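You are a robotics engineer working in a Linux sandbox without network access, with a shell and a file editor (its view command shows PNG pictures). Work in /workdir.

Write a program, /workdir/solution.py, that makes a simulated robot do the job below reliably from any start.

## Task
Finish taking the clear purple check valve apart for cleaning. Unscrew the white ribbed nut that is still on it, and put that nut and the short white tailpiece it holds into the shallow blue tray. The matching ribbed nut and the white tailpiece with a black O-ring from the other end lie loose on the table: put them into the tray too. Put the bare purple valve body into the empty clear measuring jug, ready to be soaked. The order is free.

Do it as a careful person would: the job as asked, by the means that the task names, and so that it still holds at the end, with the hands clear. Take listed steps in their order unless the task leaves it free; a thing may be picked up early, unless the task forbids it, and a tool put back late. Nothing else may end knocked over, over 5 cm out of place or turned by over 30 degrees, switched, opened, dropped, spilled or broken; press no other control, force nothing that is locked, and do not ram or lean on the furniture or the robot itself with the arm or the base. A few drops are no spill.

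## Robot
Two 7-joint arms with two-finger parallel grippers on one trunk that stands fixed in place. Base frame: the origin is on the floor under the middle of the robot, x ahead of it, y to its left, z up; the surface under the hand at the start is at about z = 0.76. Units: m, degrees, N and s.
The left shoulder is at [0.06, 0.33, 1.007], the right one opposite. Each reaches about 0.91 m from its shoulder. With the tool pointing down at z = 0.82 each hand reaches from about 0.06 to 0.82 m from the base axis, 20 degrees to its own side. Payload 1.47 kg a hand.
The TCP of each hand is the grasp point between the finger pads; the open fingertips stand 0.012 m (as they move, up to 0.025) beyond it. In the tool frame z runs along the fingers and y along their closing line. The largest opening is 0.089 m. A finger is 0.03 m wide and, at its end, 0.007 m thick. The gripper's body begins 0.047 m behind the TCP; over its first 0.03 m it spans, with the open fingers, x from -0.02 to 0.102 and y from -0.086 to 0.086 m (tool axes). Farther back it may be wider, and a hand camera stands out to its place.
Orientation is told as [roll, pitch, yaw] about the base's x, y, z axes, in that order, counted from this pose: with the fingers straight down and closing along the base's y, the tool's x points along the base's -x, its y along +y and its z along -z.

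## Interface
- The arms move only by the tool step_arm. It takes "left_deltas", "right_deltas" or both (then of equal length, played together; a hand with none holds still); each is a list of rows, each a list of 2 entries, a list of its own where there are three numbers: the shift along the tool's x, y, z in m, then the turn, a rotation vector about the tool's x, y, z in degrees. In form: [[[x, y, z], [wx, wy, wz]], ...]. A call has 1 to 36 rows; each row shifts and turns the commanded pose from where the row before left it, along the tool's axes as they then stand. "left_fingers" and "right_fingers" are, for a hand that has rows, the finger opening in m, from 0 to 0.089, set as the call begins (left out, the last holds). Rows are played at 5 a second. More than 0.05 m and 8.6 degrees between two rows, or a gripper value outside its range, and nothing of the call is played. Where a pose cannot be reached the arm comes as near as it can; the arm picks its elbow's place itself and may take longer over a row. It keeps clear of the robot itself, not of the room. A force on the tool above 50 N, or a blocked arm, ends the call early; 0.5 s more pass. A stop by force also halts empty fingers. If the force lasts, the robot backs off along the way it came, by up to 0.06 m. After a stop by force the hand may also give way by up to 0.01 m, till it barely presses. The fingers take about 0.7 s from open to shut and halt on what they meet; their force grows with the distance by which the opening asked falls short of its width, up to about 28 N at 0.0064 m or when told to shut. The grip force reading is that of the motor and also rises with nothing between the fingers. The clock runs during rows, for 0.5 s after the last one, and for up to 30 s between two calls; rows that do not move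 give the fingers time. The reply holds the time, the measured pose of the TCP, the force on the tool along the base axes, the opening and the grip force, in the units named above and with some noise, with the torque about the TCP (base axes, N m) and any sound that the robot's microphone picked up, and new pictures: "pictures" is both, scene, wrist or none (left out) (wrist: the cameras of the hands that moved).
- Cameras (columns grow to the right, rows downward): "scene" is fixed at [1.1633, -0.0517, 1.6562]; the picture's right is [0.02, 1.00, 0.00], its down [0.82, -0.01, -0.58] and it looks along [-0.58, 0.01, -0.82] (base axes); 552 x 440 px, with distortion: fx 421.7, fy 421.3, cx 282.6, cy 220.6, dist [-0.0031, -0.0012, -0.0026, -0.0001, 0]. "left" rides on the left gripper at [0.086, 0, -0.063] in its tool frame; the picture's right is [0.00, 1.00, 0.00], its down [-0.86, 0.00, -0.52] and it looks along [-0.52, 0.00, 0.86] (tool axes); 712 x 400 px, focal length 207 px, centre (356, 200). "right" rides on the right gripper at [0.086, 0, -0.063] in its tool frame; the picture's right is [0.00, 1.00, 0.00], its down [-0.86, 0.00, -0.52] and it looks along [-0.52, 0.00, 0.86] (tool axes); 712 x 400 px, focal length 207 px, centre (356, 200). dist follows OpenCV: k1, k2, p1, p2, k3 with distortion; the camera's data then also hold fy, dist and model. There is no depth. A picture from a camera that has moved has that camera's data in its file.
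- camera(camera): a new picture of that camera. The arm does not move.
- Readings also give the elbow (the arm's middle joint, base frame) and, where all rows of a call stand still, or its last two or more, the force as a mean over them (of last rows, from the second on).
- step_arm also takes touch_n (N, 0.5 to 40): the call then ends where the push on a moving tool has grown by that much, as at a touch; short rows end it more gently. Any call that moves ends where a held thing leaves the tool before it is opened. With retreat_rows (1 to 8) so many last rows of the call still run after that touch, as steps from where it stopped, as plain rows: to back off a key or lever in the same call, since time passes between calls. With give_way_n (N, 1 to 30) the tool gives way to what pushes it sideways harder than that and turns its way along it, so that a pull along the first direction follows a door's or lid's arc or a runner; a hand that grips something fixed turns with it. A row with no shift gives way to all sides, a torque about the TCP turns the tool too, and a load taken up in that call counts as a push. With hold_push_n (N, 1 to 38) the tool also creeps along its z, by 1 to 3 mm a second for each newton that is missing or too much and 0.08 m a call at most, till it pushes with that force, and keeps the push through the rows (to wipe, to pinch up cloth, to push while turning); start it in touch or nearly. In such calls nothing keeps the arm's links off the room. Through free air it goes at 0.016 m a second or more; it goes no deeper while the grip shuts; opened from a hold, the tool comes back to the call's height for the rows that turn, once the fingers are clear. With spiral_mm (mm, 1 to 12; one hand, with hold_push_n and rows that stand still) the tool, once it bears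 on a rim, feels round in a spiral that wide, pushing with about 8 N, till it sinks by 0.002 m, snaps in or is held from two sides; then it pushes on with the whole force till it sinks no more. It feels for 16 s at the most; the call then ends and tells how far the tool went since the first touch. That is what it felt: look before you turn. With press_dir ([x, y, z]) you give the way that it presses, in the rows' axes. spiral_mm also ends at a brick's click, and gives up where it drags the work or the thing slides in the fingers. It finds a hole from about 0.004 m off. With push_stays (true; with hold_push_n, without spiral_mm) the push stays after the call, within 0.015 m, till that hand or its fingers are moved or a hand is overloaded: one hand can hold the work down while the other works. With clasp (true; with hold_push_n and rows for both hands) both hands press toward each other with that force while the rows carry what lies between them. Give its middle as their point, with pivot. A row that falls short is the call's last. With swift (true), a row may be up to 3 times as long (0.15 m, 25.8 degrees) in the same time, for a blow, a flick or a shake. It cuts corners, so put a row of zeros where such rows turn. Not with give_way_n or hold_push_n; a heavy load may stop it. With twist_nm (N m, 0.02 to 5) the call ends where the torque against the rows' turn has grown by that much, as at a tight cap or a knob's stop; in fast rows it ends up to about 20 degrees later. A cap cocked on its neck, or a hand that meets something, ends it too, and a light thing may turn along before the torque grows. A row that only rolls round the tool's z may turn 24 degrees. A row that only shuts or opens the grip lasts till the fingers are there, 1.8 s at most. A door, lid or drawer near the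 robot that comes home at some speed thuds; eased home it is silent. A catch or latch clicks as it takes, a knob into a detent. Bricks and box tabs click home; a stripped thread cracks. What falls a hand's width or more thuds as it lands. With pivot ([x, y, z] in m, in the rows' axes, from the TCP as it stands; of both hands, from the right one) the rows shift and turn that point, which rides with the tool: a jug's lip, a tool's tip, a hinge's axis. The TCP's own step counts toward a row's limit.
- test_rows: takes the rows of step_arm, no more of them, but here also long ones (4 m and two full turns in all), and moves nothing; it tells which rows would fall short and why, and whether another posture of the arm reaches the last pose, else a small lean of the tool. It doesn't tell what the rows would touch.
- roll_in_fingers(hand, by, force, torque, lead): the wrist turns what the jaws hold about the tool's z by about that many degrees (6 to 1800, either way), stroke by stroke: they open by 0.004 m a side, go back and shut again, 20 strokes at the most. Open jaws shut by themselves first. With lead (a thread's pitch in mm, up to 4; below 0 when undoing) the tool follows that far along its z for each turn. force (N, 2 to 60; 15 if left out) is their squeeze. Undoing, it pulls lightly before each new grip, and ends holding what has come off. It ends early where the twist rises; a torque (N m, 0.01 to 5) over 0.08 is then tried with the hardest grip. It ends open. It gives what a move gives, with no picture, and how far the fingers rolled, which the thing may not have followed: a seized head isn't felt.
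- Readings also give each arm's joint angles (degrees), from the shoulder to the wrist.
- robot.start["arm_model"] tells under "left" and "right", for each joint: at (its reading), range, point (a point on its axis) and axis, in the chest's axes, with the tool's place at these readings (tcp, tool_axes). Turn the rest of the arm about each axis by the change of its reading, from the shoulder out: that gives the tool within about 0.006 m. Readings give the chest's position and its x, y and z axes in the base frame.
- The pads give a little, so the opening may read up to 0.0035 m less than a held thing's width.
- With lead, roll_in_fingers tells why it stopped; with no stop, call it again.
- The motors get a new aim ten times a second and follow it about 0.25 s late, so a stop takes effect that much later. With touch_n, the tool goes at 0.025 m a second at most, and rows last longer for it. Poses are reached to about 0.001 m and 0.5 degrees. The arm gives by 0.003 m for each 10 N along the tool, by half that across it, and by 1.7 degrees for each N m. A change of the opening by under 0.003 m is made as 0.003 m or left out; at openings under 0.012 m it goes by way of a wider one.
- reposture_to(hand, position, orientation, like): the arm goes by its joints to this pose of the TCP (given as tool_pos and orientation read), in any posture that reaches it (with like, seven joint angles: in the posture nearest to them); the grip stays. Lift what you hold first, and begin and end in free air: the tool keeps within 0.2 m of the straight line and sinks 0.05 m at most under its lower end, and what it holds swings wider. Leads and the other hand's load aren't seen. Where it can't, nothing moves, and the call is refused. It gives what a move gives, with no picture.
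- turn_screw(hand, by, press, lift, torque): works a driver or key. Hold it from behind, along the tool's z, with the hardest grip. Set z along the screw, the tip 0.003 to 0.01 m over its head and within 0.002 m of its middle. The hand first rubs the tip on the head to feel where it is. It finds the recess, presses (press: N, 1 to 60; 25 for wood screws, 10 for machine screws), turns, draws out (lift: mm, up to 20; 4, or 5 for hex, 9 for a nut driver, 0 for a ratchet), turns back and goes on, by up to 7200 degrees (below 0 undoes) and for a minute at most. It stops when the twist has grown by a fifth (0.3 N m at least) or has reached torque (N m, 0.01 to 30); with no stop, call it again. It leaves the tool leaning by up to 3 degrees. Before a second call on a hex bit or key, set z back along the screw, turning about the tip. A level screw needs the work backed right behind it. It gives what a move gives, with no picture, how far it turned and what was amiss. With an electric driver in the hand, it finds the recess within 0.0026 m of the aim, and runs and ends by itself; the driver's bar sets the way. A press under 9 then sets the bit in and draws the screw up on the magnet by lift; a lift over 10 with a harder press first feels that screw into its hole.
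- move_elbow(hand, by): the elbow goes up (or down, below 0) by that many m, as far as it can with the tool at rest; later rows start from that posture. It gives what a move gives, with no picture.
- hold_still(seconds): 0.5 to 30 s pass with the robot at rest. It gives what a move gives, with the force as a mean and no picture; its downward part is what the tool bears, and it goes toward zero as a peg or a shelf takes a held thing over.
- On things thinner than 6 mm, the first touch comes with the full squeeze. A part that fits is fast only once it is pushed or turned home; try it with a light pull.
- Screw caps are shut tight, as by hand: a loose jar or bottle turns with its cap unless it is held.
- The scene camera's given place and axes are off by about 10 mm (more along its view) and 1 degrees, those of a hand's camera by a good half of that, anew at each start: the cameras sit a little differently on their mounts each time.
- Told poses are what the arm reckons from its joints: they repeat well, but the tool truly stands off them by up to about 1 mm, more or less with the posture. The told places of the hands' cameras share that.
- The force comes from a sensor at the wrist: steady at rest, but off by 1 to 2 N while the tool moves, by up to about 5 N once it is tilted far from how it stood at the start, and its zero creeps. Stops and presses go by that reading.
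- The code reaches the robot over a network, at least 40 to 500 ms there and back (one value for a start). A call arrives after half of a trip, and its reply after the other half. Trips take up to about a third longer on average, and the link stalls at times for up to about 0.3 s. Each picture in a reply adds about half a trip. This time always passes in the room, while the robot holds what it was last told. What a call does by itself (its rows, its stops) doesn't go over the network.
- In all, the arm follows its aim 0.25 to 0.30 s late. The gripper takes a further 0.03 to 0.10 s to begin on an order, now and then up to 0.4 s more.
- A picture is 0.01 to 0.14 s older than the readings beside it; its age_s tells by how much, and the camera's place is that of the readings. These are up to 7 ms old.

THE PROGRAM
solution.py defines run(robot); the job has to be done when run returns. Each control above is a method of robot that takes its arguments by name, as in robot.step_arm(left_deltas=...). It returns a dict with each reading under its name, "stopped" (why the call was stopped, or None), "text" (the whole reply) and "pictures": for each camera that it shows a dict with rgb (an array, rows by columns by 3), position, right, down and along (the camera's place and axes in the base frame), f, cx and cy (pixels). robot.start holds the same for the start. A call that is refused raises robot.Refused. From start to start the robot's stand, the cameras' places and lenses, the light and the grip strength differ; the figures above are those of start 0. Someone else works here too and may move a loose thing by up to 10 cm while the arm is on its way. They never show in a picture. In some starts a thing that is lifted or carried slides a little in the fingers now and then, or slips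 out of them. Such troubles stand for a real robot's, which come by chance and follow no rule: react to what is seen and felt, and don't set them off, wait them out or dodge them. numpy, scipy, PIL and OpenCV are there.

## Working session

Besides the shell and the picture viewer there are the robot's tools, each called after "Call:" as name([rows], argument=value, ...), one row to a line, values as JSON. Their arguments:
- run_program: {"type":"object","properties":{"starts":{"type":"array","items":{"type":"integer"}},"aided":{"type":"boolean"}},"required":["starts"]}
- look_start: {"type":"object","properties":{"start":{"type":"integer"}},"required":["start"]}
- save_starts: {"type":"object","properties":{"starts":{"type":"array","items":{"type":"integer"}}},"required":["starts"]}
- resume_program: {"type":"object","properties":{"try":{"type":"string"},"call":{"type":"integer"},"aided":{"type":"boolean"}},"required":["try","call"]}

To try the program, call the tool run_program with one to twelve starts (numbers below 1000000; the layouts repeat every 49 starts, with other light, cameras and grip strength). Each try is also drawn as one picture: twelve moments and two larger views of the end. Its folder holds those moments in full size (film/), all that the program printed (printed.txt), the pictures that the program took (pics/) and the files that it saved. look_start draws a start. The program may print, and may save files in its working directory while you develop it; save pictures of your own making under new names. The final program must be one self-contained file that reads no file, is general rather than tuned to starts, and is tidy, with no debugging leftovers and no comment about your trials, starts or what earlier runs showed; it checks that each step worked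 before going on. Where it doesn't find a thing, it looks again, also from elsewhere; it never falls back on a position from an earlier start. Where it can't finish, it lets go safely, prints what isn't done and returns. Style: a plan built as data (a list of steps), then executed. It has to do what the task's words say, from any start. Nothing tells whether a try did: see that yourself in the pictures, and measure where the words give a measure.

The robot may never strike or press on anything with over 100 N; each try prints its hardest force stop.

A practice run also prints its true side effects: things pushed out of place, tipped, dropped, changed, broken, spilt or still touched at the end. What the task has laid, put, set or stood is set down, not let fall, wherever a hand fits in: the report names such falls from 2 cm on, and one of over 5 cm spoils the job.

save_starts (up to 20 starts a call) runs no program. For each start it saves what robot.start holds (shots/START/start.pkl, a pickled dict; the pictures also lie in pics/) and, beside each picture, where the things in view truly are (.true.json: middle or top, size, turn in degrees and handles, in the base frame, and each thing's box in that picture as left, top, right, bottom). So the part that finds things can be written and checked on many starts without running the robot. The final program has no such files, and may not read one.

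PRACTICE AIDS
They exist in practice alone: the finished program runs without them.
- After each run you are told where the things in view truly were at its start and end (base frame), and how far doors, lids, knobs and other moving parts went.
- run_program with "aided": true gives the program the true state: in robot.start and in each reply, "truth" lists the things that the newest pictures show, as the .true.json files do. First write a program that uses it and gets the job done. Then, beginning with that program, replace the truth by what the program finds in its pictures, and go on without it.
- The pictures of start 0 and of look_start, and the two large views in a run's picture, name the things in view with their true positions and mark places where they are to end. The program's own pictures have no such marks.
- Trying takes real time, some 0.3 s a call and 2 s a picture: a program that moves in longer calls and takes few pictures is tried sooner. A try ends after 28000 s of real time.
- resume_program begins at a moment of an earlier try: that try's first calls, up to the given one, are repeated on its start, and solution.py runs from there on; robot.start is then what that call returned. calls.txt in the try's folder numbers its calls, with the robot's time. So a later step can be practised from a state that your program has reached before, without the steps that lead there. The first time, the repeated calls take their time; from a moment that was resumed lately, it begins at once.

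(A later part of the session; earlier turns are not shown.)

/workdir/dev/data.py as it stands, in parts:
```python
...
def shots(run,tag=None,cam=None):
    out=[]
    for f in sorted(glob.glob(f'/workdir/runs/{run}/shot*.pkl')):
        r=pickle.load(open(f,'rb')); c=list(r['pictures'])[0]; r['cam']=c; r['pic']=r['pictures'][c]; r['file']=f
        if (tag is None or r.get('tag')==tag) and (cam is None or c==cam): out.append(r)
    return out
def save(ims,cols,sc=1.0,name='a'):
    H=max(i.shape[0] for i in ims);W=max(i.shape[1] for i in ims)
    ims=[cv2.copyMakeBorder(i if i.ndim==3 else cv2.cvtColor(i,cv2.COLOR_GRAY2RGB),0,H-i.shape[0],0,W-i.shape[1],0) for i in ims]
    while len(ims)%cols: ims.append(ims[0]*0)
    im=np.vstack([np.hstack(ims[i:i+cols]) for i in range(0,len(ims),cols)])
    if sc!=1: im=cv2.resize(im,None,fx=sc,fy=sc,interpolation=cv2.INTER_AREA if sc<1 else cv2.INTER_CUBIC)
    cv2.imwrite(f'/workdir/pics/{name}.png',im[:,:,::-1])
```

```bash
cd /workdir; cat dev/p3_vision.py; cat dev/kin.py
```

```text
# ---------------------------------------------------------------- pictures

def chroma(rgb):
    """Log ratios red/green and blue/green, which shade does not change, and the green level."""
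    smooth = cv2.GaussianBlur(rgb.astype(np.float32), (0, 0), 1.0)
    log = np.log(smooth + 8)
    return log[..., 0] - log[..., 1], log[..., 2] - log[..., 1], smooth[..., 1]


def table_tint(rgb):
    red, blue, green = chroma(rgb)
    bright = green > 0.75 * np.percentile(green, 85)
    return np.median(red[bright]), np.median(blue[bright])


class View:
    """A picture with its camera and, for each material, how much each pixel looks like it."""

    def __init__(self, picture, tint, mount):
        self.rgb = picture['rgb']
        self.focal, self.centre = picture['f'], np.array([picture['cx'], picture['cy']])
        self.told_p = np.array(picture['position'], float)
        self.told_R = Rot.from_matrix(np.column_stack([picture[k] for k in ('right', 'down', 'along')])).as_matrix()
        self.remount(mount)
        red, blue, green = chroma(self.rgb)
        red, blue, light = red - tint[0], blue - tint[1], green / np.percentile(green, 85)
        lit = ramp(light, 0.15, 0.3)
        soft_red, soft_blue = (cv2.GaussianBlur(c, (0, 0), 0.8) for c in (red, blue))
        self.maps = {
            'blue': ramp(blue - red, 0.25, 0.55) * ramp(-red, 0.08, 0.2),
            'purple': ramp(blue, 0.07, 0.2) * ramp(red, -0.16, -0.06) * ramp(light, 0.08, 0.16),
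            'white': ramp(soft_blue, 0.008, 0.03) * ramp(-blue, -0.2, -0.11) * ramp(soft_red - soft_blue * 0.0, -0.06, -0.02) * lit,
            'clear': ramp(-soft_red, 0.006, 0.028) * ramp(-blue, -0.1, -0.05) * lit,
            'red': ramp(red, 0.3, 0.5) * ramp(self.rgb[..., 0].astype(np.float32), 30, 60),
        }
        self.log_light = np.log(cv2.GaussianBlur(self.rgb[..., :2].astype(np.float32).mean(2), (0, 0), 0.6) + 60)
        self.light = light
        dark = ((light < 0.24) & (blue < 0.15)).astype(np.uint8)
        labels = cv2.connectedComponents(cv2.morphologyEx(dark, cv2.MORPH_OPEN, np.ones((7, 7))))[1]
        fingers = np.isin(labels, labels[-1][labels[-1] > 0]).astype(np.uint8)
        self.open = 1 - cv2.dilate(fingers, np.ones((7, 7))).astype(np.float32)

    def remount(self, mount):
        """Set the camera's true place from the told one and the mount's error (shift, turn)."""
        self.p = self.told_p + self.told_R @ mount[:3]
        self.R = self.told_R @ turn(mount[3:])

    def project(self, points):
        local = (points - self.p) @ self.R
        return self.centre + self.focal * local[..., :2] / np.maximum(local[..., 2:], 0.005)

    def on_plane(self, pixels, z):
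        """Where the pixels' rays meet the level plane z; far away for rays that miss it."""
        xy = (np.asarray(pixels, float) - self.centre) / self.focal
        rays = np.concatenate([xy, np.ones_like(xy[..., :1])], -1) @ self.R.T
        return self.p + rays * ((z - self.p[2]) / np.minimum(rays[..., 2:], -1e-3))

    def shows(self, point):
        return (point - self.p) @ self.R[:, 2] > 0.02 and sample(self.open, self.project(point[None]))[0] > 0.9


def sample(image, pixels):
    """Bilinear samples; zero outside the picture. A pixel's middle lies at half-integer coordinates."""
    flat = (pixels.reshape(-1, 2) - 0.5).astype(np.float32)
    count = len(flat)
    flat = np.resize(flat, (-(-max(count, 1) // 256), 256, 2)) if count else np.zeros((1, 1, 2), np.float32)
    return cv2.remap(image, flat, None, cv2.INTER_LINEAR).ravel()[:count].reshape(pixels.shape[:-1])


# ---------------------------------------------------------------- fitting shapes to pictures

Edge = namedtuple('Edge', 'points normals kind')


def edges_of(thing, view, count=90):
    """The thing's outline and bores in the view, as points in its own axes with outward picture normals."""
    hulls = []
    for section in thing.shape.sections:
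        pixels = view.project(thing.place(section.points))
        order = cv2.convexHull(pixels.astype(np.float32), returnPoints=False)[:, 0]
        corners = pixels[order]
        sides = np.roll(corners, -1, 0) - corners
        lengths = np.maximum(np.linalg.norm(sides, axis=1), 1e-6)
        hulls.append((section, order, corners, lengths, sides[:, ::-1] * [1, -1] / lengths[:, None]))
    spacing = max(1.5, max(h[3].sum() for h in hulls) / count)
    edges = []
    for section, order, corners, lengths, normals in hulls:
        ends = np.cumsum(lengths)
        stations = np.arange(spacing / 2, ends[-1], spacing)
        side = np.searchsorted(ends, stations)
        share = (1 - (ends[side] - stations) / lengths[side])[:, None]
        points = section.points[order[side]] * (1 - share) + section.points[np.roll(order, -1)[side]] * share
        pixels = view.project(thing.place(points)) + normals[side] * 0.7
        keep = np.ones(len(points), bool)
        for other, _, other_corners, _, other_normals in hulls:
            if other is not section:
                keep &= (pixels @ other_normals.T - (other_corners * other_normals).sum(1)).max(1) > 0
        edges.append(Edge(points[keep], normals[side][keep], section.material))
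    for bore in thing.shape.bores:
        face = thing.p + thing.axis * bore.z
        if bore.facing * thing.axis @ unit(view.p - face) > 0.3:
            points = circle(bore.z, bore.radius, count // 2)
            pixels = view.project(thing.place(points))
            normals = (np.roll(pixels, -1, 0) - np.roll(pixels, 1, 0))[:, ::-1] * [1, -1]
            normals /= np.maximum(np.linalg.norm(normals, axis=1, keepdims=True), 1e-6)
            normals *= np.sign(((pixels - pixels.mean(0)) * normals).sum(1))[:, None]
            edges.append(Edge(points, normals, 'bore'))
    return [e for e in edges if len(e.points)]


def edge_strength(view, kind, pixels, normals):
    """How much the picture looks like this kind of edge at the pixels, from 0 to 1."""
    def across(image, offset):
        return sample(image, pixels + normals * offset)

    slope = across(view.log_light, 0.75) - across(view.log_light, -0.75)
    if kind == 'bore':
        strength = np.tanh(np.maximum(slope, 0) / 0.25) * ramp(across(view.light, 1.5), 0.35, 0.6)
    else:
        material = view.maps[kind]
        inside = (across(material, -1.5) + across(material, -3.0)) / 2
        outside = (across(material, 1.5) + across(material, 3.0)) / 2
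        sharp = np.tanh(np.abs(slope) / (0.6 if kind in ('blue', 'purple') else 0.12))
        strength = np.maximum(inside - outside, 0) * (0.4 + 0.3 * sharp) + 0.3 * sharp * np.sqrt(inside)
    return strength


Match = namedtuple('Match', 'view points normals targets weights')


def match_edges(thing, view, reach):
    """For each point of the thing's edges, the best edge in the picture within reach pixels."""
    offsets = np.linspace(-reach, reach, 2 * min(int(2 * reach), 30) + 1)
    found = []
    for edge in edges_of(thing, view):
        pixels = view.project(thing.place(edge.points))
        probes = pixels[:, None] + edge.normals[:, None] * offsets[:, None]
        strength = edge_strength(view, edge.kind, probes, edge.normals[:, None])
        best = (strength * (1 - 0.4 * (offsets / reach) ** 2)).argmax(1).clip(1, len(offsets) - 2)
        a, b, c = (strength[np.arange(len(best)), best + k] for k in (-1, 0, 1))
        between = np.clip((a - c) / np.minimum(2 * (a - 2 * b + c), -1e-6), -0.5, 0.5)
        targets = pixels + edge.normals * (offsets[best] + between * (offsets[1] - offsets[0]))[:, None]
        in_sight = np.minimum(sample(view.open, targets + 3 * edge.normals), sample(view.open, targets - 3 * edge.normals))
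        found.append((edge.points, edge.normals, targets, ramp(b, 0.1, 0.6) * (in_sight > 0.9)))
    return Match(view, *(np.concatenate(x) for x in zip(*found)))


def misses(thing, match):
    return ((match.view.project(thing.place(match.points)) - match.targets) * match.normals).sum(1)


def robust_step(residuals, weights, scales, tolerance, pull=None):
    """One reweighted Gauss-Newton step; scales are the parameters' plausible sizes, pull their present offsets."""
    r = residuals(np.zeros(len(scales)))
    J = np.column_stack([(residuals(d) - r) * 1000 for d in np.diag(scales) / 1000])
    x = np.zeros(len(scales))
    pull = x if pull is None else pull / scales
    for _ in range(4):
        w = weights / (1 + ((r + J @ x) / tolerance) ** 2) ** 2
        x = -np.linalg.solve(J.T @ (J * w[:, None]) + np.eye(len(x)), J.T @ (w * r) + pull)
    return x * scales


SLIDE = np.eye(6)[[0, 1]] * 0.01
SLIDE_AND_TURN = np.vstack([SLIDE, np.eye(6)[5] * 0.2])
ANY_WAY = np.diag([0.01, 0.01, 0.01, 0.2, 0.2, 0.2])


def fit(thing, views, freedoms, reaches=(8, 5, 3, 2)):
    """Move the thing along the freedoms (rows of shift and turn) till its edges lie on the pictures'."""
    for reach in reaches:
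        matches = [match_edges(thing, view, reach) for view in views]
        step = robust_step(lambda x: np.concatenate([misses(thing.shifted(x @ freedoms), m) for m in matches]),
                           np.concatenate([m.weights for m in matches]), np.ones(len(freedoms)), reach * 0.6)
        thing = thing.shifted(step @ freedoms)
    thing.score = float(np.mean([support(thing, view) for view in views]))
    return thing


def support(thing, view):
    """The share of the thing's edges, where in sight, that the picture bears out."""
    total = seen = count = 0.0
    for edge in edges_of(thing, view):
        pixels = view.project(thing.place(edge.points))
        probes = pixels[:, None] + edge.normals[:, None] * np.array([-0.8, 0, 0.8])[:, None]
        strength = edge_strength(view, edge.kind, probes, edge.normals[:, None]).max(1)
        in_sight = sample(view.open, pixels) > 0.9
        total, seen, count = total + (ramp(strength, 0.1, 0.6) * in_sight).sum(), seen + in_sight.sum(), count + len(pixels)
    return total / max(seen, 0.5 * count, 1)


def blobs(view, mask, z, smallest):
    """The mask's patches as points on the level plane z, with their area there, largest first."""
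    count, labels = cv2.connectedComponents(mask.astype(np.uint8))
    found = []
    for label, box in enumerate(ndimage.find_objects(labels), 1):
        rows, columns = np.nonzero(labels[box] == label)
        if len(rows) < 25:
            continue
        points = view.on_plane(np.column_stack([columns + box[1].start, rows + box[0].start]) + 0.5, z)
        if np.linalg.norm(points - view.p, axis=1).max() > 1.1:
            continue
        area = (((points - view.p) @ view.R[:, 2]) ** 3).sum() / view.focal ** 2 / (view.p[2] - z)
        if area > smallest:
            found.append((area, points))
    return sorted(found, key=lambda blob: -blob[0])


def find_tray(view):
    best = None
    mask = cv2.morphologyEx((view.maps['blue'] > 0.6).astype(np.uint8), cv2.MORPH_CLOSE, np.ones((3, 3)))
    for _, points in blobs(view, mask, TABLE_Z + 0.012, 0.003)[:3]:
        centre, size, angle = cv2.minAreaRect((points[:, :2] * 1000).astype(np.float32))
        for heading in (angle, angle + 90):
            guess = Thing(TRAY, at_height(np.array(centre) / 1000, TABLE_Z), spin(heading))
            tray = fit(guess, [view], SLIDE_AND_TURN, (14, 8, 5, 3))
            if best is None or tray.score > best.score:
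                best = tray
    return best if best is not None and best.score > 0.3 else None


MOUNT_SPREAD = np.array([0.006] * 3 + [0.012] * 3)


def calibrate(views, tray):
    """The error of a hand camera's mount, from several views of the tray, and the tray's place."""
    mount = np.zeros(6)
    for reach in (20, 14, 9, 5, 3, 2, 2):
        for view in views:
            view.remount(mount)
        matches = [match_edges(tray, view, reach) for view in views]

        def residuals(x):
            for view in views:
                view.remount(mount + x[:6])
            return np.concatenate([misses(tray.shifted(x[6:] @ SLIDE_AND_TURN), m) for m in matches])

        step = robust_step(residuals, np.concatenate([m.weights for m in matches]) * 0.5,
                           np.r_[MOUNT_SPREAD, np.ones(3)], reach * 0.6, np.r_[mount, np.zeros(3)])
        mount, tray = mount + step[:6], tray.shifted(step[6:] @ SLIDE_AND_TURN)
    for view in views:
        view.remount(mount)
    tray.score = min(support(tray, view) for view in views)
    return mount, tray


class Kinematics:
    """Forward and inverse kinematics of one arm, from the model that the robot tells."""
    def __init__(self, start, hand):
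        m = start['arm_model'][hand]
        axes = np.array(start['chest axes']).T
        self.at = np.radians(m['at'])
        self.low, self.high = np.radians(m['range']).T
        self.points = np.array(m['point']) @ axes.T + start['chest position']
        self.axes = np.array(m['axis']) @ axes.T
        self.axes /= np.linalg.norm(self.axes, axis=1, keepdims=True)
        self.tcp = axes @ m['tcp'] + start['chest position']
        self.tool = Rot.from_matrix(axes @ np.array(m['tool_axes']).T).as_matrix()
        self.shoulder = self.points[0]

    def chain(self, q):
        turns = Rot.from_rotvec(self.axes * (q - self.at)[:, None]).as_matrix()
        R, t = np.eye(3), np.zeros(3)
        points, axes = np.zeros((7, 3)), np.zeros((7, 3))
        for i in range(7):
            points[i], axes[i] = R @ self.points[i] + t, R @ self.axes[i]
            R = R @ turns[i]
            t = points[i] - R @ self.points[i]
        return R @ self.tcp + t, R @ self.tool, points, axes

    def solve(self, p, R, q, margin=3.0, rounds=40):
        q = np.radians(q)
        low, high = self.low + np.radians(margin), self.high - np.radians(margin)
        for _ in range(rounds):
            tp, tR, points, axes = self.chain(q)
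            e = np.r_[p - tp, 0.2 * Rot.from_matrix(R @ tR.T).as_rotvec()]
            miss = np.linalg.norm(e)
            if miss < 3e-4:
                break
            J = np.vstack([np.cross(axes, tp - points).T, 0.2 * axes.T])
            for _ in range(2):
                dq = J.T @ np.linalg.solve(J @ J.T + 1e-4 * np.eye(6), e)
                stuck = ((q <= low) & (dq < 0)) | ((q >= high) & (dq > 0))
                if not stuck.any():
                    break
                J[:, stuck] = 0
            q = np.clip(q + dq * min(1, 0.4 / max(np.abs(dq).max(), 1e-9)), low, high)
        return np.degrees(q), miss
```

```bash
cd /workdir; cat dev/base.py dev/h4.py dev/e4.py dev/data.py dev/vis.py dev/t1.py
```

```text
import numpy as np, cv2, pickle
from scipy.spatial.transform import Rotation as Rot
DOWN = np.diag([-1.0, 1.0, -1.0])
def rot_of(rpy): return Rot.from_euler('xyz', rpy, degrees=True).as_matrix() @ DOWN
def rpy_of(R): return Rot.from_matrix(R @ DOWN).as_euler('xyz', degrees=True)
def unit(v): v=np.asarray(v,float); return v/np.linalg.norm(v)
def frame(z, y):
    z=unit(z); y=unit(np.asarray(y,float)-z*np.dot(y,z)); return np.column_stack([np.cross(y,z),y,z])
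def rows_between(p0,R0,p1,R1,step=0.04,turn=8.0):
    w=Rot.from_matrix(R0.T@R1).as_rotvec(degrees=True)
    n=max(1,int(np.ceil(max(np.linalg.norm(p1-p0)/step,np.linalg.norm(w)/turn))))
    rows=[];R=R0
    dR=Rot.from_rotvec(w/n,degrees=True).as_matrix()
    for i in range(n):
        rows.append([(R.T@(p1-p0)/n).tolist(),(w/n).tolist()]); R=R@dR
    return rows
class Bot:
    def __init__(s,robot):
        s.r=robot; s.last=robot.start; s.n=0
    def pose(s,h): return np.array(s.last[h+'_tool_pos']),rot_of(s.last[h+'_orientation'])
    def note(s,r,h,tag=''):
        s.last=r
        print(tag,'t',r['t'],h,r[h+'_tool_pos'],r[h+'_orientation'],'F',r[h+'_ft_force'],'T',r[h+'_ft_torque'],'w',r[h+'_gripper_width'],r[h+'_finger_force'],[int(x) for x in r[h+'_joint angles']],'STOP' if r['stopped'] else '')
        extra=[l for l in r['text'].split('\n') if not l.startswith(('t:','left_','right_','chest')) and 'joints allow' not in l]
        if extra: print('    ',extra)
        return r
    def move(s,h,p,R=None,fingers=None,step=0.04,turn=8.0,**kw):
        p0,R0=s.pose(h)
        R=R0 if R is None else R
        rows=rows_between(p0,R0,np.array(p,float),R,step,turn)
        for i in range(0,len(rows),36):
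            a={h+'_deltas':rows[i:i+36]}
            if fingers is not None: a[h+'_fingers']=fingers
            r=s.note(s.r.step_arm(**a,**kw),h,'move')
            if r['stopped']: break
        return r
    def grip(s,h,w,n=1):
        return s.note(s.r.step_arm(**{h+'_deltas':[[[0,0,0],[0,0,0]]]*n,h+'_fingers':w}),h,'grip')
    def pic(s,cam):
        r=s.r.camera(camera=cam); s.n+=1
        pickle.dump({k:v for k,v in r.items()},open(f'shot{s.n:02d}_{cam}.pkl','wb'))
        return r
    def look(s,h,target,dist,yaw=0,elev=90):
        # camera looks at target from dist, heading yaw, elevation elev
        cy,sy=np.cos(np.radians(yaw)),np.sin(np.radians(yaw))
        R=rot_of([0,31.1-(90-elev),yaw])
        al=R@np.array([-0.517,0,0.856])
        p=np.array(target)-al*dist-R@np.array([0.086,0,-0.063])
        s.move(h,p,R); return s.pic(h)
    def truth(s,*cams,names=('valve','outlet')):
        T={}
        for c in cams or ('scene',):
            for t in s.pic(c)['truth']: T[t['name']]=t
        print('   TRUTH',[(n,t.get('centre'),t.get('yaw'),t.get('tilt')) for n,t in T.items() if any(k in n for k in names)])
        return T
def tool(heading,tilt,camup=False):
    return rot_of([0,-tilt,heading])@(np.diag([-1,-1,1]) if camup else np.eye(3))
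import builtins
_log=open('log.txt','w')
def print(*a): builtins.print(*a,file=_log,flush=True)
def spin(deg): return Rot.from_euler('z',deg,degrees=True).as_matrix()
def path_poses(p0,R0,p1,R1,extra,step=0.04,turn=8.0):
    ax=np.cross(R0[:,2],R1[:,2]); s=np.linalg.norm(ax)
    sw=ax/max(s,1e-9)*np.arctan2(s,R0[:,2]@R1[:,2])
    M=(Rot.from_rotvec(sw).as_matrix()@R0).T@R1
    tw=np.degrees(np.arctan2(M[1,0],M[0,0]))+extra
    n=max(1,int(np.ceil(max(np.linalg.norm(p1-p0)/step,(np.degrees(np.linalg.norm(sw))+abs(tw))/turn))))
    return [(p0+(p1-p0)*t,Rot.from_rotvec(sw*t).as_matrix()@R0@spin(tw*t)) for t in np.arange(n+1)/n],tw
class B2(Bot):
    def __init__(s,robot):
        Bot.__init__(s,robot); s.K={h:Kinematics(robot.start,h) for h in('left','right')}; s.T={}
    def go(s,h,p,R=None,fingers=None,step=0.04,**kw):
        p0,R0=s.pose(h); R=R0 if R is None else R; p=np.array(p,float); best=None
        for ex in(0,360,-360):
            P,tw=path_poses(p0,R0,p,R,ex,step)
            if abs(tw)>350: continue
            q=s.last[h+'_joint angles']; worst=0
            for a,A in P[1:]:
                q,m=s.K[h].solve(a,A,q); worst=max(worst,m)
            c=worst*1000+abs(tw)/1000+max(0,abs(q[6])-160)
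            if best is None or c<best[0]: best=c,P
        P=best[1]
        rows=[[(A.T@(b_-a)).tolist(),Rot.from_matrix(A.T@B).as_rotvec(degrees=True).tolist()] for (a,A),(b_,B) in zip(P,P[1:])]
        for i in range(0,len(rows),36):
            a={h+'_deltas':rows[i:i+36]}
            if fingers is not None: a[h+'_fingers']=fingers
            r=s.note(s.r.step_arm(**a,**kw),h,'go')
            if r['stopped']: break
        return r
    def see(s,cam,tag=''):
        r=s.r.camera(camera=cam); s.n+=1
        pickle.dump(dict(r,state={k:v for k,v in s.last.items() if k not in('pictures','text','truth')},tag=tag),open(f'shot{s.n:02d}_{cam}.pkl','wb'))
        s.take(r['truth'])
    def take(s,truth):
        for t in truth:
            if 'centre' not in t: continue
            o=s.T.get(t['name'])
            if o is not None and np.linalg.norm(np.array(o['centre'])-t['centre'])>0.003: print('   MOVED',t['name'],o['centre'],'->',t['centre'],t.get('yaw'),t.get('tilt'))
            s.T[t['name']]=t
    def c(s,n): return np.array(s.T[n]['centre'])
    def inhand(s,h,n):
        s.see(h,'held '+n); p,R=s.pose(h); print('   INHAND',n,(R.T@(s.c(n)-p)).round(4),'tilt',s.T[n]['tilt'],'w',s.last[h+'_gripper_width'])
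        return s.c(n)-p
UP=np.array([0,0,1.0])
def slot(b,u,v):
    y=np.radians(b.T['blue parts tray']['yaw']); c=b.c('blue parts tray')
    return np.array([c[0]+u*np.cos(y)-v*np.sin(y),c[1]+u*np.sin(y)+v*np.cos(y),0.764])
def stow(b,n,uv,yaw,half,w):
    h='right'; off=b.inhand(h,n); p,R=b.pose(h)
    if np.linalg.norm(off)>0.06: return False
    R2=rot_of([0,0,yaw]); 
    b.go(h,slot(b,*uv)+UP*0.1,R2); off=b.inhand(h,n)
    if np.linalg.norm(off)>0.06: return False
    t=slot(b,*uv)+UP*half-off
    b.go(h,t+UP*0.012,step=0.02); b.go(h,t-UP*0.006,step=0.003,touch_n=3)
    b.grip(h,w+0.008); b.go(h,t+UP*0.1,step=0.02); b.see(h,'after'); return True
import builtins
_log=open('log.txt','w')
def print(*a): builtins.print(*a,file=_log,flush=True)
def spin(deg): return Rot.from_euler('z',deg,degrees=True).as_matrix()
def path_poses(p0,R0,p1,R1,extra,step=0.04,turn=8.0):
    ax=np.cross(R0[:,2],R1[:,2]); s=np.linalg.norm(ax)
    sw=ax/max(s,1e-9)*np.arctan2(s,R0[:,2]@R1[:,2])
    M=(Rot.from_rotvec(sw).as_matrix()@R0).T@R1
    tw=np.degrees(np.arctan2(M[1,0],M[0,0]))+extra
    n=max(1,int(np.ceil(max(np.linalg.norm(p1-p0)/step,(np.degrees(np.linalg.norm(sw))+abs(tw))/turn))))
    return [(p0+(p1-p0)*t,Rot.from_rotvec(sw*t).as_matrix()@R0@spin(tw*t)) for t in np.arange(n+1)/n],tw
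class B2(Bot):
    def __init__(s,robot):
        Bot.__init__(s,robot); s.K={h:Kinematics(robot.start,h) for h in('left','right')}; s.T={}
    def go(s,h,p,R=None,fingers=None,step=0.04,**kw):
        p0,R0=s.pose(h); R=R0 if R is None else R; p=np.array(p,float); best=None
        for ex in(0,360,-360):
            P,tw=path_poses(p0,R0,p,R,ex,step)
            if abs(tw)>350: continue
            q=s.last[h+'_joint angles']; worst=0
            for a,A in P[1:]:
                q,m=s.K[h].solve(a,A,q); worst=max(worst,m)
            c=worst*1000+abs(tw)/1000+max(0,abs(q[6])-160)
            if best is None or c<best[0]: best=c,P
        P=best[1]
        rows=[[(A.T@(b_-a)).tolist(),Rot.from_matrix(A.T@B).as_rotvec(degrees=True).tolist()] for (a,A),(b_,B) in zip(P,P[1:])]
        for i in range(0,len(rows),36):
            a={h+'_deltas':rows[i:i+36]}
            if fingers is not None: a[h+'_fingers']=fingers
            r=s.note(s.r.step_arm(**a,**kw),h,'go')
            if r['stopped']: break
        return r
    def see(s,cam,tag=''):
        r=s.r.camera(camera=cam); s.n+=1
        pickle.dump(dict(r,state={k:v for k,v in s.last.items() if k not in('pictures','text','truth')},tag=tag),open(f'shot{s.n:02d}_{cam}.pkl','wb'))
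        s.take(r['truth'])
    def take(s,truth):
        for t in truth:
            if 'centre' not in t: continue
            o=s.T.get(t['name'])
            if o is not None and np.linalg.norm(np.array(o['centre'])-t['centre'])>0.003: print('   MOVED',t['name'],o['centre'],'->',t['centre'],t.get('yaw'),t.get('tilt'))
            s.T[t['name']]=t
    def c(s,n): return np.array(s.T[n]['centre'])
    def inhand(s,h,n):
        s.see(h,'held '+n); p,R=s.pose(h); print('   INHAND',n,(R.T@(s.c(n)-p)).round(4),'tilt',s.T[n]['tilt'],'w',s.last[h+'_gripper_width'])
        return s.c(n)-p
UP=np.array([0,0,1.0])
def slot(b,u,v):
    y=np.radians(b.T['blue parts tray']['yaw']); c=b.c('blue parts tray')
    return np.array([c[0]+u*np.cos(y)-v*np.sin(y),c[1]+u*np.sin(y)+v*np.cos(y),0.764])
def stow(b,n,uv,yaw,half,w):
    h='right'; off=b.inhand(h,n); p,R=b.pose(h)
    if np.linalg.norm(off)>0.06: return False
    R2=rot_of([0,0,yaw]); 
    b.go(h,slot(b,*uv)+UP*0.1,R2); off=b.inhand(h,n)
    if np.linalg.norm(off)>0.06: return False
    t=slot(b,*uv)+UP*half-off
    b.go(h,t+UP*0.012,step=0.02); b.go(h,t-UP*0.006,step=0.003,touch_n=3)
    b.grip(h,w+0.008); b.go(h,t+UP*0.1,step=0.02); b.see(h,'after'); return True
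def run(robot):
    b=B2(robot); b.take(robot.start['truth'])
    b.go('left',[0.35,0.35,1.1],rot_of([0,0,60]))
    for n,uv,yaw,dz,half,w in[('inlet union nut',(-0.023,-0.021),0,0.012,0.0145,0.061),('inlet tailpiece',(-0.053,0.029),-45,0.026,0.016,0.049)]:
        for attempt in range(3):
            b.see('scene')
            b.go('right',b.c(n)+UP*0.13,rot_of([0,0,-90]),fingers=0.089); b.see('right','over '+n)
            b.go('right',b.c(n)+UP*0.06); b.see('right','near '+n)
            b.go('right',b.c(n)+UP*dz,step=0.02); b.grip('right',0)
            b.go('right',b.c(n)+UP*0.08,step=0.02)
            if stow(b,n,uv,yaw,half,w): break
    b.go('right',[0.35,-0.25,1.05],rot_of([0,0,-120]),fingers=0.089)
    n='clear check valve'
    b.go('left',b.c(n)+UP*0.15,rot_of([0,0,66])); b.see('left','over valve')
    for k in range(2):
        a=unit(b.c('outlet tailpiece')-b.c(n)); R=frame([0,0,-1],np.cross([0,0,-1],a))
        g=b.c(n)-a*0.008
        if k==0: b.go('left',g+UP*0.07,R); b.see('left','near valve')
    b.go('left',g+UP*0.004,R,step=0.02); b.grip('left',0)
    b.go('left',g+UP*0.08,step=0.02); b.inhand('left',n)
    S=np.array([0.5,max(b.c('blue parts tray')[1]+0.2,0.05),0.76])
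    b.go('left',S+UP*0.11,tool(-90,90,True)); off=b.inhand('left',n)
    if np.linalg.norm(off)>0.06: b.see('scene'); return
    b.go('left',S+UP*0.076-off,step=0.02); b.go('left',S+UP*0.055-off,step=0.003,touch_n=4)
    b.inhand('left',n)
    N='outlet union nut'
    b.go('right',b.c(N)+UP*0.1,rot_of([0,0,-180])); b.see('right','over standing')
    b.go('right',b.c(N)+UP*0.1,rot_of([0,0,-300]))
    b.go('right',b.c(N)+UP*0.006,step=0.02,fingers=0.08)
    for k in range(8):
        b.grip('right',0)
        if k==0: b.note(robot.step_arm(right_deltas=[[[0,0,-0.00004],[0,0,-5]]]*6),'right','break')
        m=14 if k==0 else 15
        b.note(robot.step_arm(right_deltas=[[[0,0,-0.003*20/360],[0,0,-20]]]*m),'right','stroke')
        p,R=b.pose('right')
        if k>=4:
            r=b.move('right',p+UP*0.015,step=0.002,touch_n=6)
            if not r['stopped']: break
        b.grip('right',0.075)
        b.note(robot.step_arm(right_deltas=[[[0,0,0],[0,0,300/13]]]*13),'right','back')
    b.go('right',p+UP*0.06,step=0.01); b.see('left','nut off')
    if not stow(b,N,(0.023,0.021),-20,0.0145,0.061): b.see('scene'); return
    N='outlet tailpiece'; b.see('left')
    b.go('right',b.pose('right')[0]*[1,1,0]+UP*0.99,fingers=0.07)
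    b.go('right',b.c(N)+UP*0.085,rot_of([0,0,-90])); b.see('right','over outlet tailpiece')
    b.go('right',b.c(N)+UP*0.026,step=0.02); b.grip('right',0); b.go('right',b.c(N)+UP*0.07,step=0.02)
    if not stow(b,N,(0.053,-0.028),-45,0.016,0.04): b.see('scene'); return
    b.go('right',[0.35,-0.3,1.05],rot_of([0,0,-120]),fingers=0.089)
    b.grip('left',0.089); p,R=b.pose('left'); b.go('left',p-R[:,2]*0.06,step=0.02); b.see('left','standing body')
    R=tool(-70,55,True); top=b.c(n)+UP*0.064; g=top+UP*0.003-R[:,2]*0.004
    b.go('left',g-R[:,2]*0.07,R); b.see('left','near standing body')
    b.go('left',g,step=0.02); b.grip('left',0); b.go('left',g+UP*0.05,step=0.02); b.inhand('left',n)
    J='measuring jug'; b.see('scene'); y=np.radians(b.T[J]['yaw']); j=b.c(J)-0.015*np.array([np.cos(y),np.sin(y),0]); j[2]=0
    d=j-[0.06,0.33,0]; D=np.linalg.norm(d); d/=D; R=tool(np.degrees(np.arctan2(d[1],d[0])),55,True)
    b.go('left',g*[1,1,0]+UP*1.05)
    b.go('left',j-d*0.13+UP*1.05,R); b.inhand('left',n)
    t=j-d*max(0.0,min(0.025,D-0.875))
    b.go('left',t+UP*1.05,R,step=0.02); b.inhand('left',n)
    b.go('left',t+UP*0.93,step=0.02); b.inhand('left',n)
    b.go('left',t+UP*0.895,step=0.003,touch_n=3); b.inhand('left',n); b.see('scene')
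    b.grip('left',0.062); p,R=b.pose('left'); b.go('left',p-R[:,2]*0.04+UP*0.03,step=0.01); b.see('left','after'); b.go('left',p-R[:,2]*0.15+UP*0.05); b.see('left','after')
import pickle,glob,cv2,numpy as np
def shots(run,tag=None,cam=None):
    out=[]
    for f in sorted(glob.glob(f'/workdir/runs/{run}/shot*.pkl')):
        r=pickle.load(open(f,'rb')); c=list(r['pictures'])[0]; r['cam']=c; r['pic']=r['pictures'][c]; r['file']=f
        if (tag is None or r.get('tag')==tag) and (cam is None or c==cam): out.append(r)
    return out
def save(ims,cols,sc=1.0,name='a'):
    H=max(i.shape[0] for i in ims);W=max(i.shape[1] for i in ims)
    ims=[cv2.copyMakeBorder(i if i.ndim==3 else cv2.cvtColor(i,cv2.COLOR_GRAY2RGB),0,H-i.shape[0],0,W-i.shape[1],0) for i in ims]
    while len(ims)%cols: ims.append(ims[0]*0)
    im=np.vstack([np.hstack(ims[i:i+cols]) for i in range(0,len(ims),cols)])
    if sc!=1: im=cv2.resize(im,None,fx=sc,fy=sc,interpolation=cv2.INTER_AREA if sc<1 else cv2.INTER_CUBIC)
    cv2.imwrite(f'/workdir/pics/{name}.png',im[:,:,::-1])
import glob
exec(''.join(open(f'/workdir/dev/{n}.py').read() for n in ('p1_basics','p2_shapes','p3_vision')))
import os
if os.path.exists('/workdir/dev/p4_find.py'): exec(open('/workdir/dev/p4_find.py').read())
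from data import *
np.set_printoptions(precision=2,suppress=True,linewidth=200)
def truth(r): return {t['name']:t for t in r['truth']}
def draw(view,things,sc=2,crop=True,pad=25):
    im=cv2.resize(view.rgb,None,fx=sc,fy=sc,interpolation=cv2.INTER_CUBIC); allp=[]
    for t in things:
        for e in edges_of(t,view):
            P=view.project(t.place(e.points)); allp.append(P)
            for p in P: cv2.circle(im,tuple(((p*sc-0.5)*16).astype(int).tolist()),8,(0,255,0) if e.kind!='bore' else (255,0,0),-1,shift=4)
    if crop and allp:
        P=np.vstack(allp); a=np.maximum((P.min(0)-pad)*sc,0).astype(int); b=np.maximum((P.max(0)+pad)*sc,a+10).astype(int); im=im[a[1]:b[1],a[0]:b[0]]
    return im
from vis import *
import time
M={};ims=[]
for i in (6,7,8,9,10,11,13,14):
    st=pickle.load(open(f'../runs/010_start{i}/start.pkl','rb'))
    for c in('left','right'):
        S=shots(f'010_start{i}','calib',c); tint=table_tint(st['pictures'][c]['rgb']); t2=table_tint(S[0]['pic']['rgb'])
        t0=time.time()
        tr=find_tray(View(st['pictures'][c],tint,np.zeros(6)))
        V=[View(r['pic'],t2,np.zeros(6)) for r in S]
        m,tray=calibrate(V,tr); M[i,c]=(m,t2)
        T=np.array(truth(S[0])['blue parts tray']['centre'])
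        print(i,c,'dtint',(np.array(tint)-t2)*1000,'start',(tr.p-T)[:2]*1000,round(tr.score,2),'mount',m[:3]*1000,np.degrees(m[3:]),'err',(tray.p-T)[:2]*1000,round(heading_of(tray.R[:,0]),2),round(tray.score,2),'%.1fs'%(time.time()-t0))
        if i==8: ims+=[draw(v,[tray]) for v in V]
pickle.dump(M,open('mounts.pkl','wb')); save(ims,3)
```

```bash
cd /workdir; cat dev/e5.py; ls runs; ls runs/010_start6; cat runs/010_start6/calls.txt | head -5
```

```text
CAM=np.array([0.086,0,-0.063]); ALONG=np.array([-0.517,0,0.856])
def look(b,h,target,dist,heading,tilt,tag):
    R=tool(heading,tilt,True); p=np.array(target)-R@(ALONG*dist+CAM)
    k=b.K[h]; az=np.degrees(np.arctan2(*(p-k.shoulder)[1::-1]))
    for i in range(12):
        q,m=k.solve(p,R,np.array([20,40,0,80,0,60,0.]),rounds=80)
        if m<1e-3: break
        p=p+unit((k.shoulder-p)*[1,1,0])*0.02
    b.go(h,p,R); b.see(h,tag)
def run(robot):
    b=B2(robot); b.take(robot.start['truth']); rng=np.random.default_rng(int(robot.start['left_tool_pos'][2]*1e4))
    pickle.dump(robot.start,open('start.pkl','wb'))
    t=b.c('blue parts tray'); V='clear check valve'
    b.go('right',[0.3,-0.4,1.1],tool(60,0,True))
    for hd,tilt,d in[(-135,15,0.26),(-45,35,0.26),(60,15,0.26)]: look(b,'left',t,d,hd,tilt,'calib')
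    y=np.radians(b.T['measuring jug']['yaw']); j=b.c('measuring jug')-[0.015,0,0]
    look(b,'left',b.c(V),0.33,-25,35,'overview')
    look(b,'left',j,0.33,-20,55,'jug')
    look(b,'left',j,0.26,-20,50,'jug')
    look(b,'left',b.c(V),0.22,-114,0,'valve')
    b.go('left',[0.3,0.4,1.1],tool(-60,0,True))
    for hd,tilt,d in[(120,15,0.24),(30,35,0.24),(-70,15,0.24)]: look(b,'right',t,d,hd,tilt,'calib')
    look(b,'right',t+[-0.05,0.1,0],0.36,30,31,'overview')
    for n,dz in[('inlet union nut',0.012),('inlet tailpiece',0.026)]:
        b.go('right',b.c(n)+UP*0.075,tool(90,0,True),fingers=0.089); b.see('right','hover')
        b.go('right',b.c(n)+UP*dz,step=0.02); b.see('right','around'); b.grip('right',0)
        b.go('right',b.c(n)+UP*0.08,step=0.02); b.see('right','held')
        p=t+[rng.uniform(-0.1,0.03),rng.uniform(-0.05,0.15),0.09]
        b.go('right',p,tool(rng.uniform(0,90),rng.uniform(20,60),True)); b.grip('right',0.089); robot.hold_still(seconds=2)
        look(b,'right',t+[-0.05,0.1,0],0.36,30,31,'overview')
        look(b,'right',b.c(n),0.2,30,31,'dropped')
        look(b,'right',b.c(n),0.18,rng.uniform(-60,120),0,'dropped')
    b.go('right',[0.3,-0.4,1.1],tool(60,0,True))
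    a=unit(b.c('outlet tailpiece')-b.c(V)); R=frame([0,0,-1],np.cross([0,0,-1],a)); g=b.c(V)-a*0.008
    b.go('left',g+UP*0.07,R); b.see('left','valve')
    b.go('left',g+UP*0.004,R,step=0.02); b.see('left','valve'); b.grip('left',0)
    b.go('left',g+UP*0.08,step=0.02); b.see('left','valve held')
    b.go('left',g+[-0.08,0.03,0.1],tool(-90,rng.uniform(30,90),True)); b.see('left','valve held')
    b.grip('left',0.089); robot.hold_still(seconds=3)
    b.go('left',b.pose('left')[0]+UP*0.12)
    look(b,'left',g+[-0.08,0,0],0.36,-25,31,'overview')
    look(b,'left',b.c(V),0.24,-40,20,'valve dropped')
003_start0
004_start0
005_start0
006_start0
007_start0
008_start0
009_start0
009_start1
009_start2
009_start3
009_start4
009_start5
010_start10
010_start11
010_start13
010_start14
010_start6
010_start7
010_start8
010_start9
calls.txt
film
film.png
log.txt
pics
printed.txt
shot01_left.pkl
shot02_left.pkl
shot03_left.pkl
shot04_left.pkl
shot05_left.pkl
shot06_left.pkl
shot07_left.pkl
shot08_right.pkl
shot09_right.pkl
shot10_right.pkl
shot11_right.pkl
shot12_right.pkl
shot13_right.pkl
shot14_right.pkl
shot15_right.pkl
shot16_right.pkl
shot17_right.pkl
shot18_right.pkl
shot19_right.pkl
shot20_right.pkl
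shot21_right.pkl
shot22_right.pkl
shot23_right.pkl
shot24_left.pkl
shot25_left.pkl
shot26_left.pkl
shot27_left.pkl
shot28_left.pkl
shot29_left.pkl
solution.py
start.pkl
1 4.0 s step_arm
2 7.9 s step_arm
3 7.9 s camera
4 12.8 s step_arm
5 12.8 s camera
```

View /workdir/start0/pics/000_scene.png

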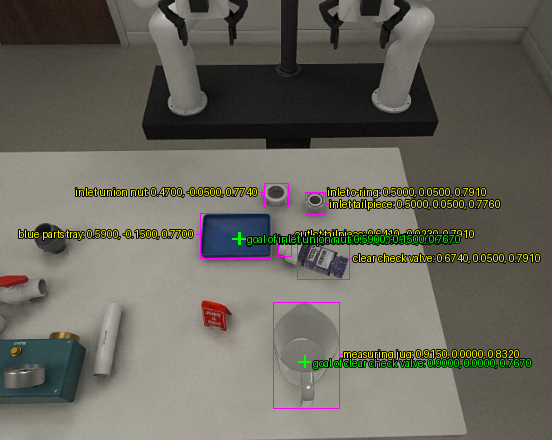

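View /workdir/start0/pics/000_right.png

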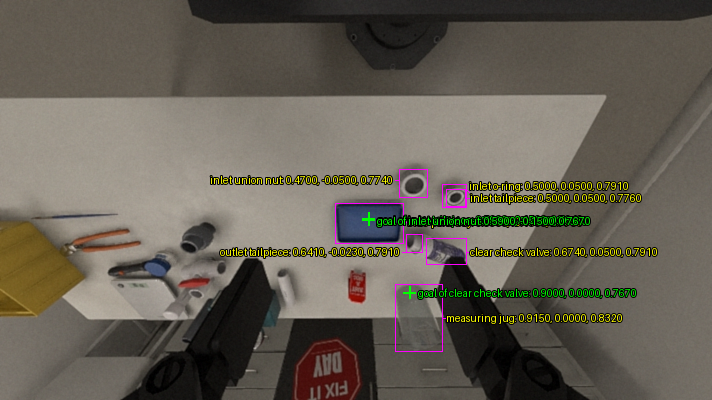

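```bash
cd /workdir/dev; cat > v1.py <<'E'
from vis import *
import sys
S=shots(sys.argv[1]); a,b=int(sys.argv[2]),int(sys.argv[3])
ims=[]
for r in S[a:b]:
    im=r['pic']['rgb'].copy(); cv2.putText(im,f"{r['file'][-16:-4]} {r['tag']}",(5,18),0,0.6,(255,255,0),2); ims.append(im)
save(ims,3,0.85)
E
python3 v1.py 010_start8 3 18
```

```text
(no output)
```

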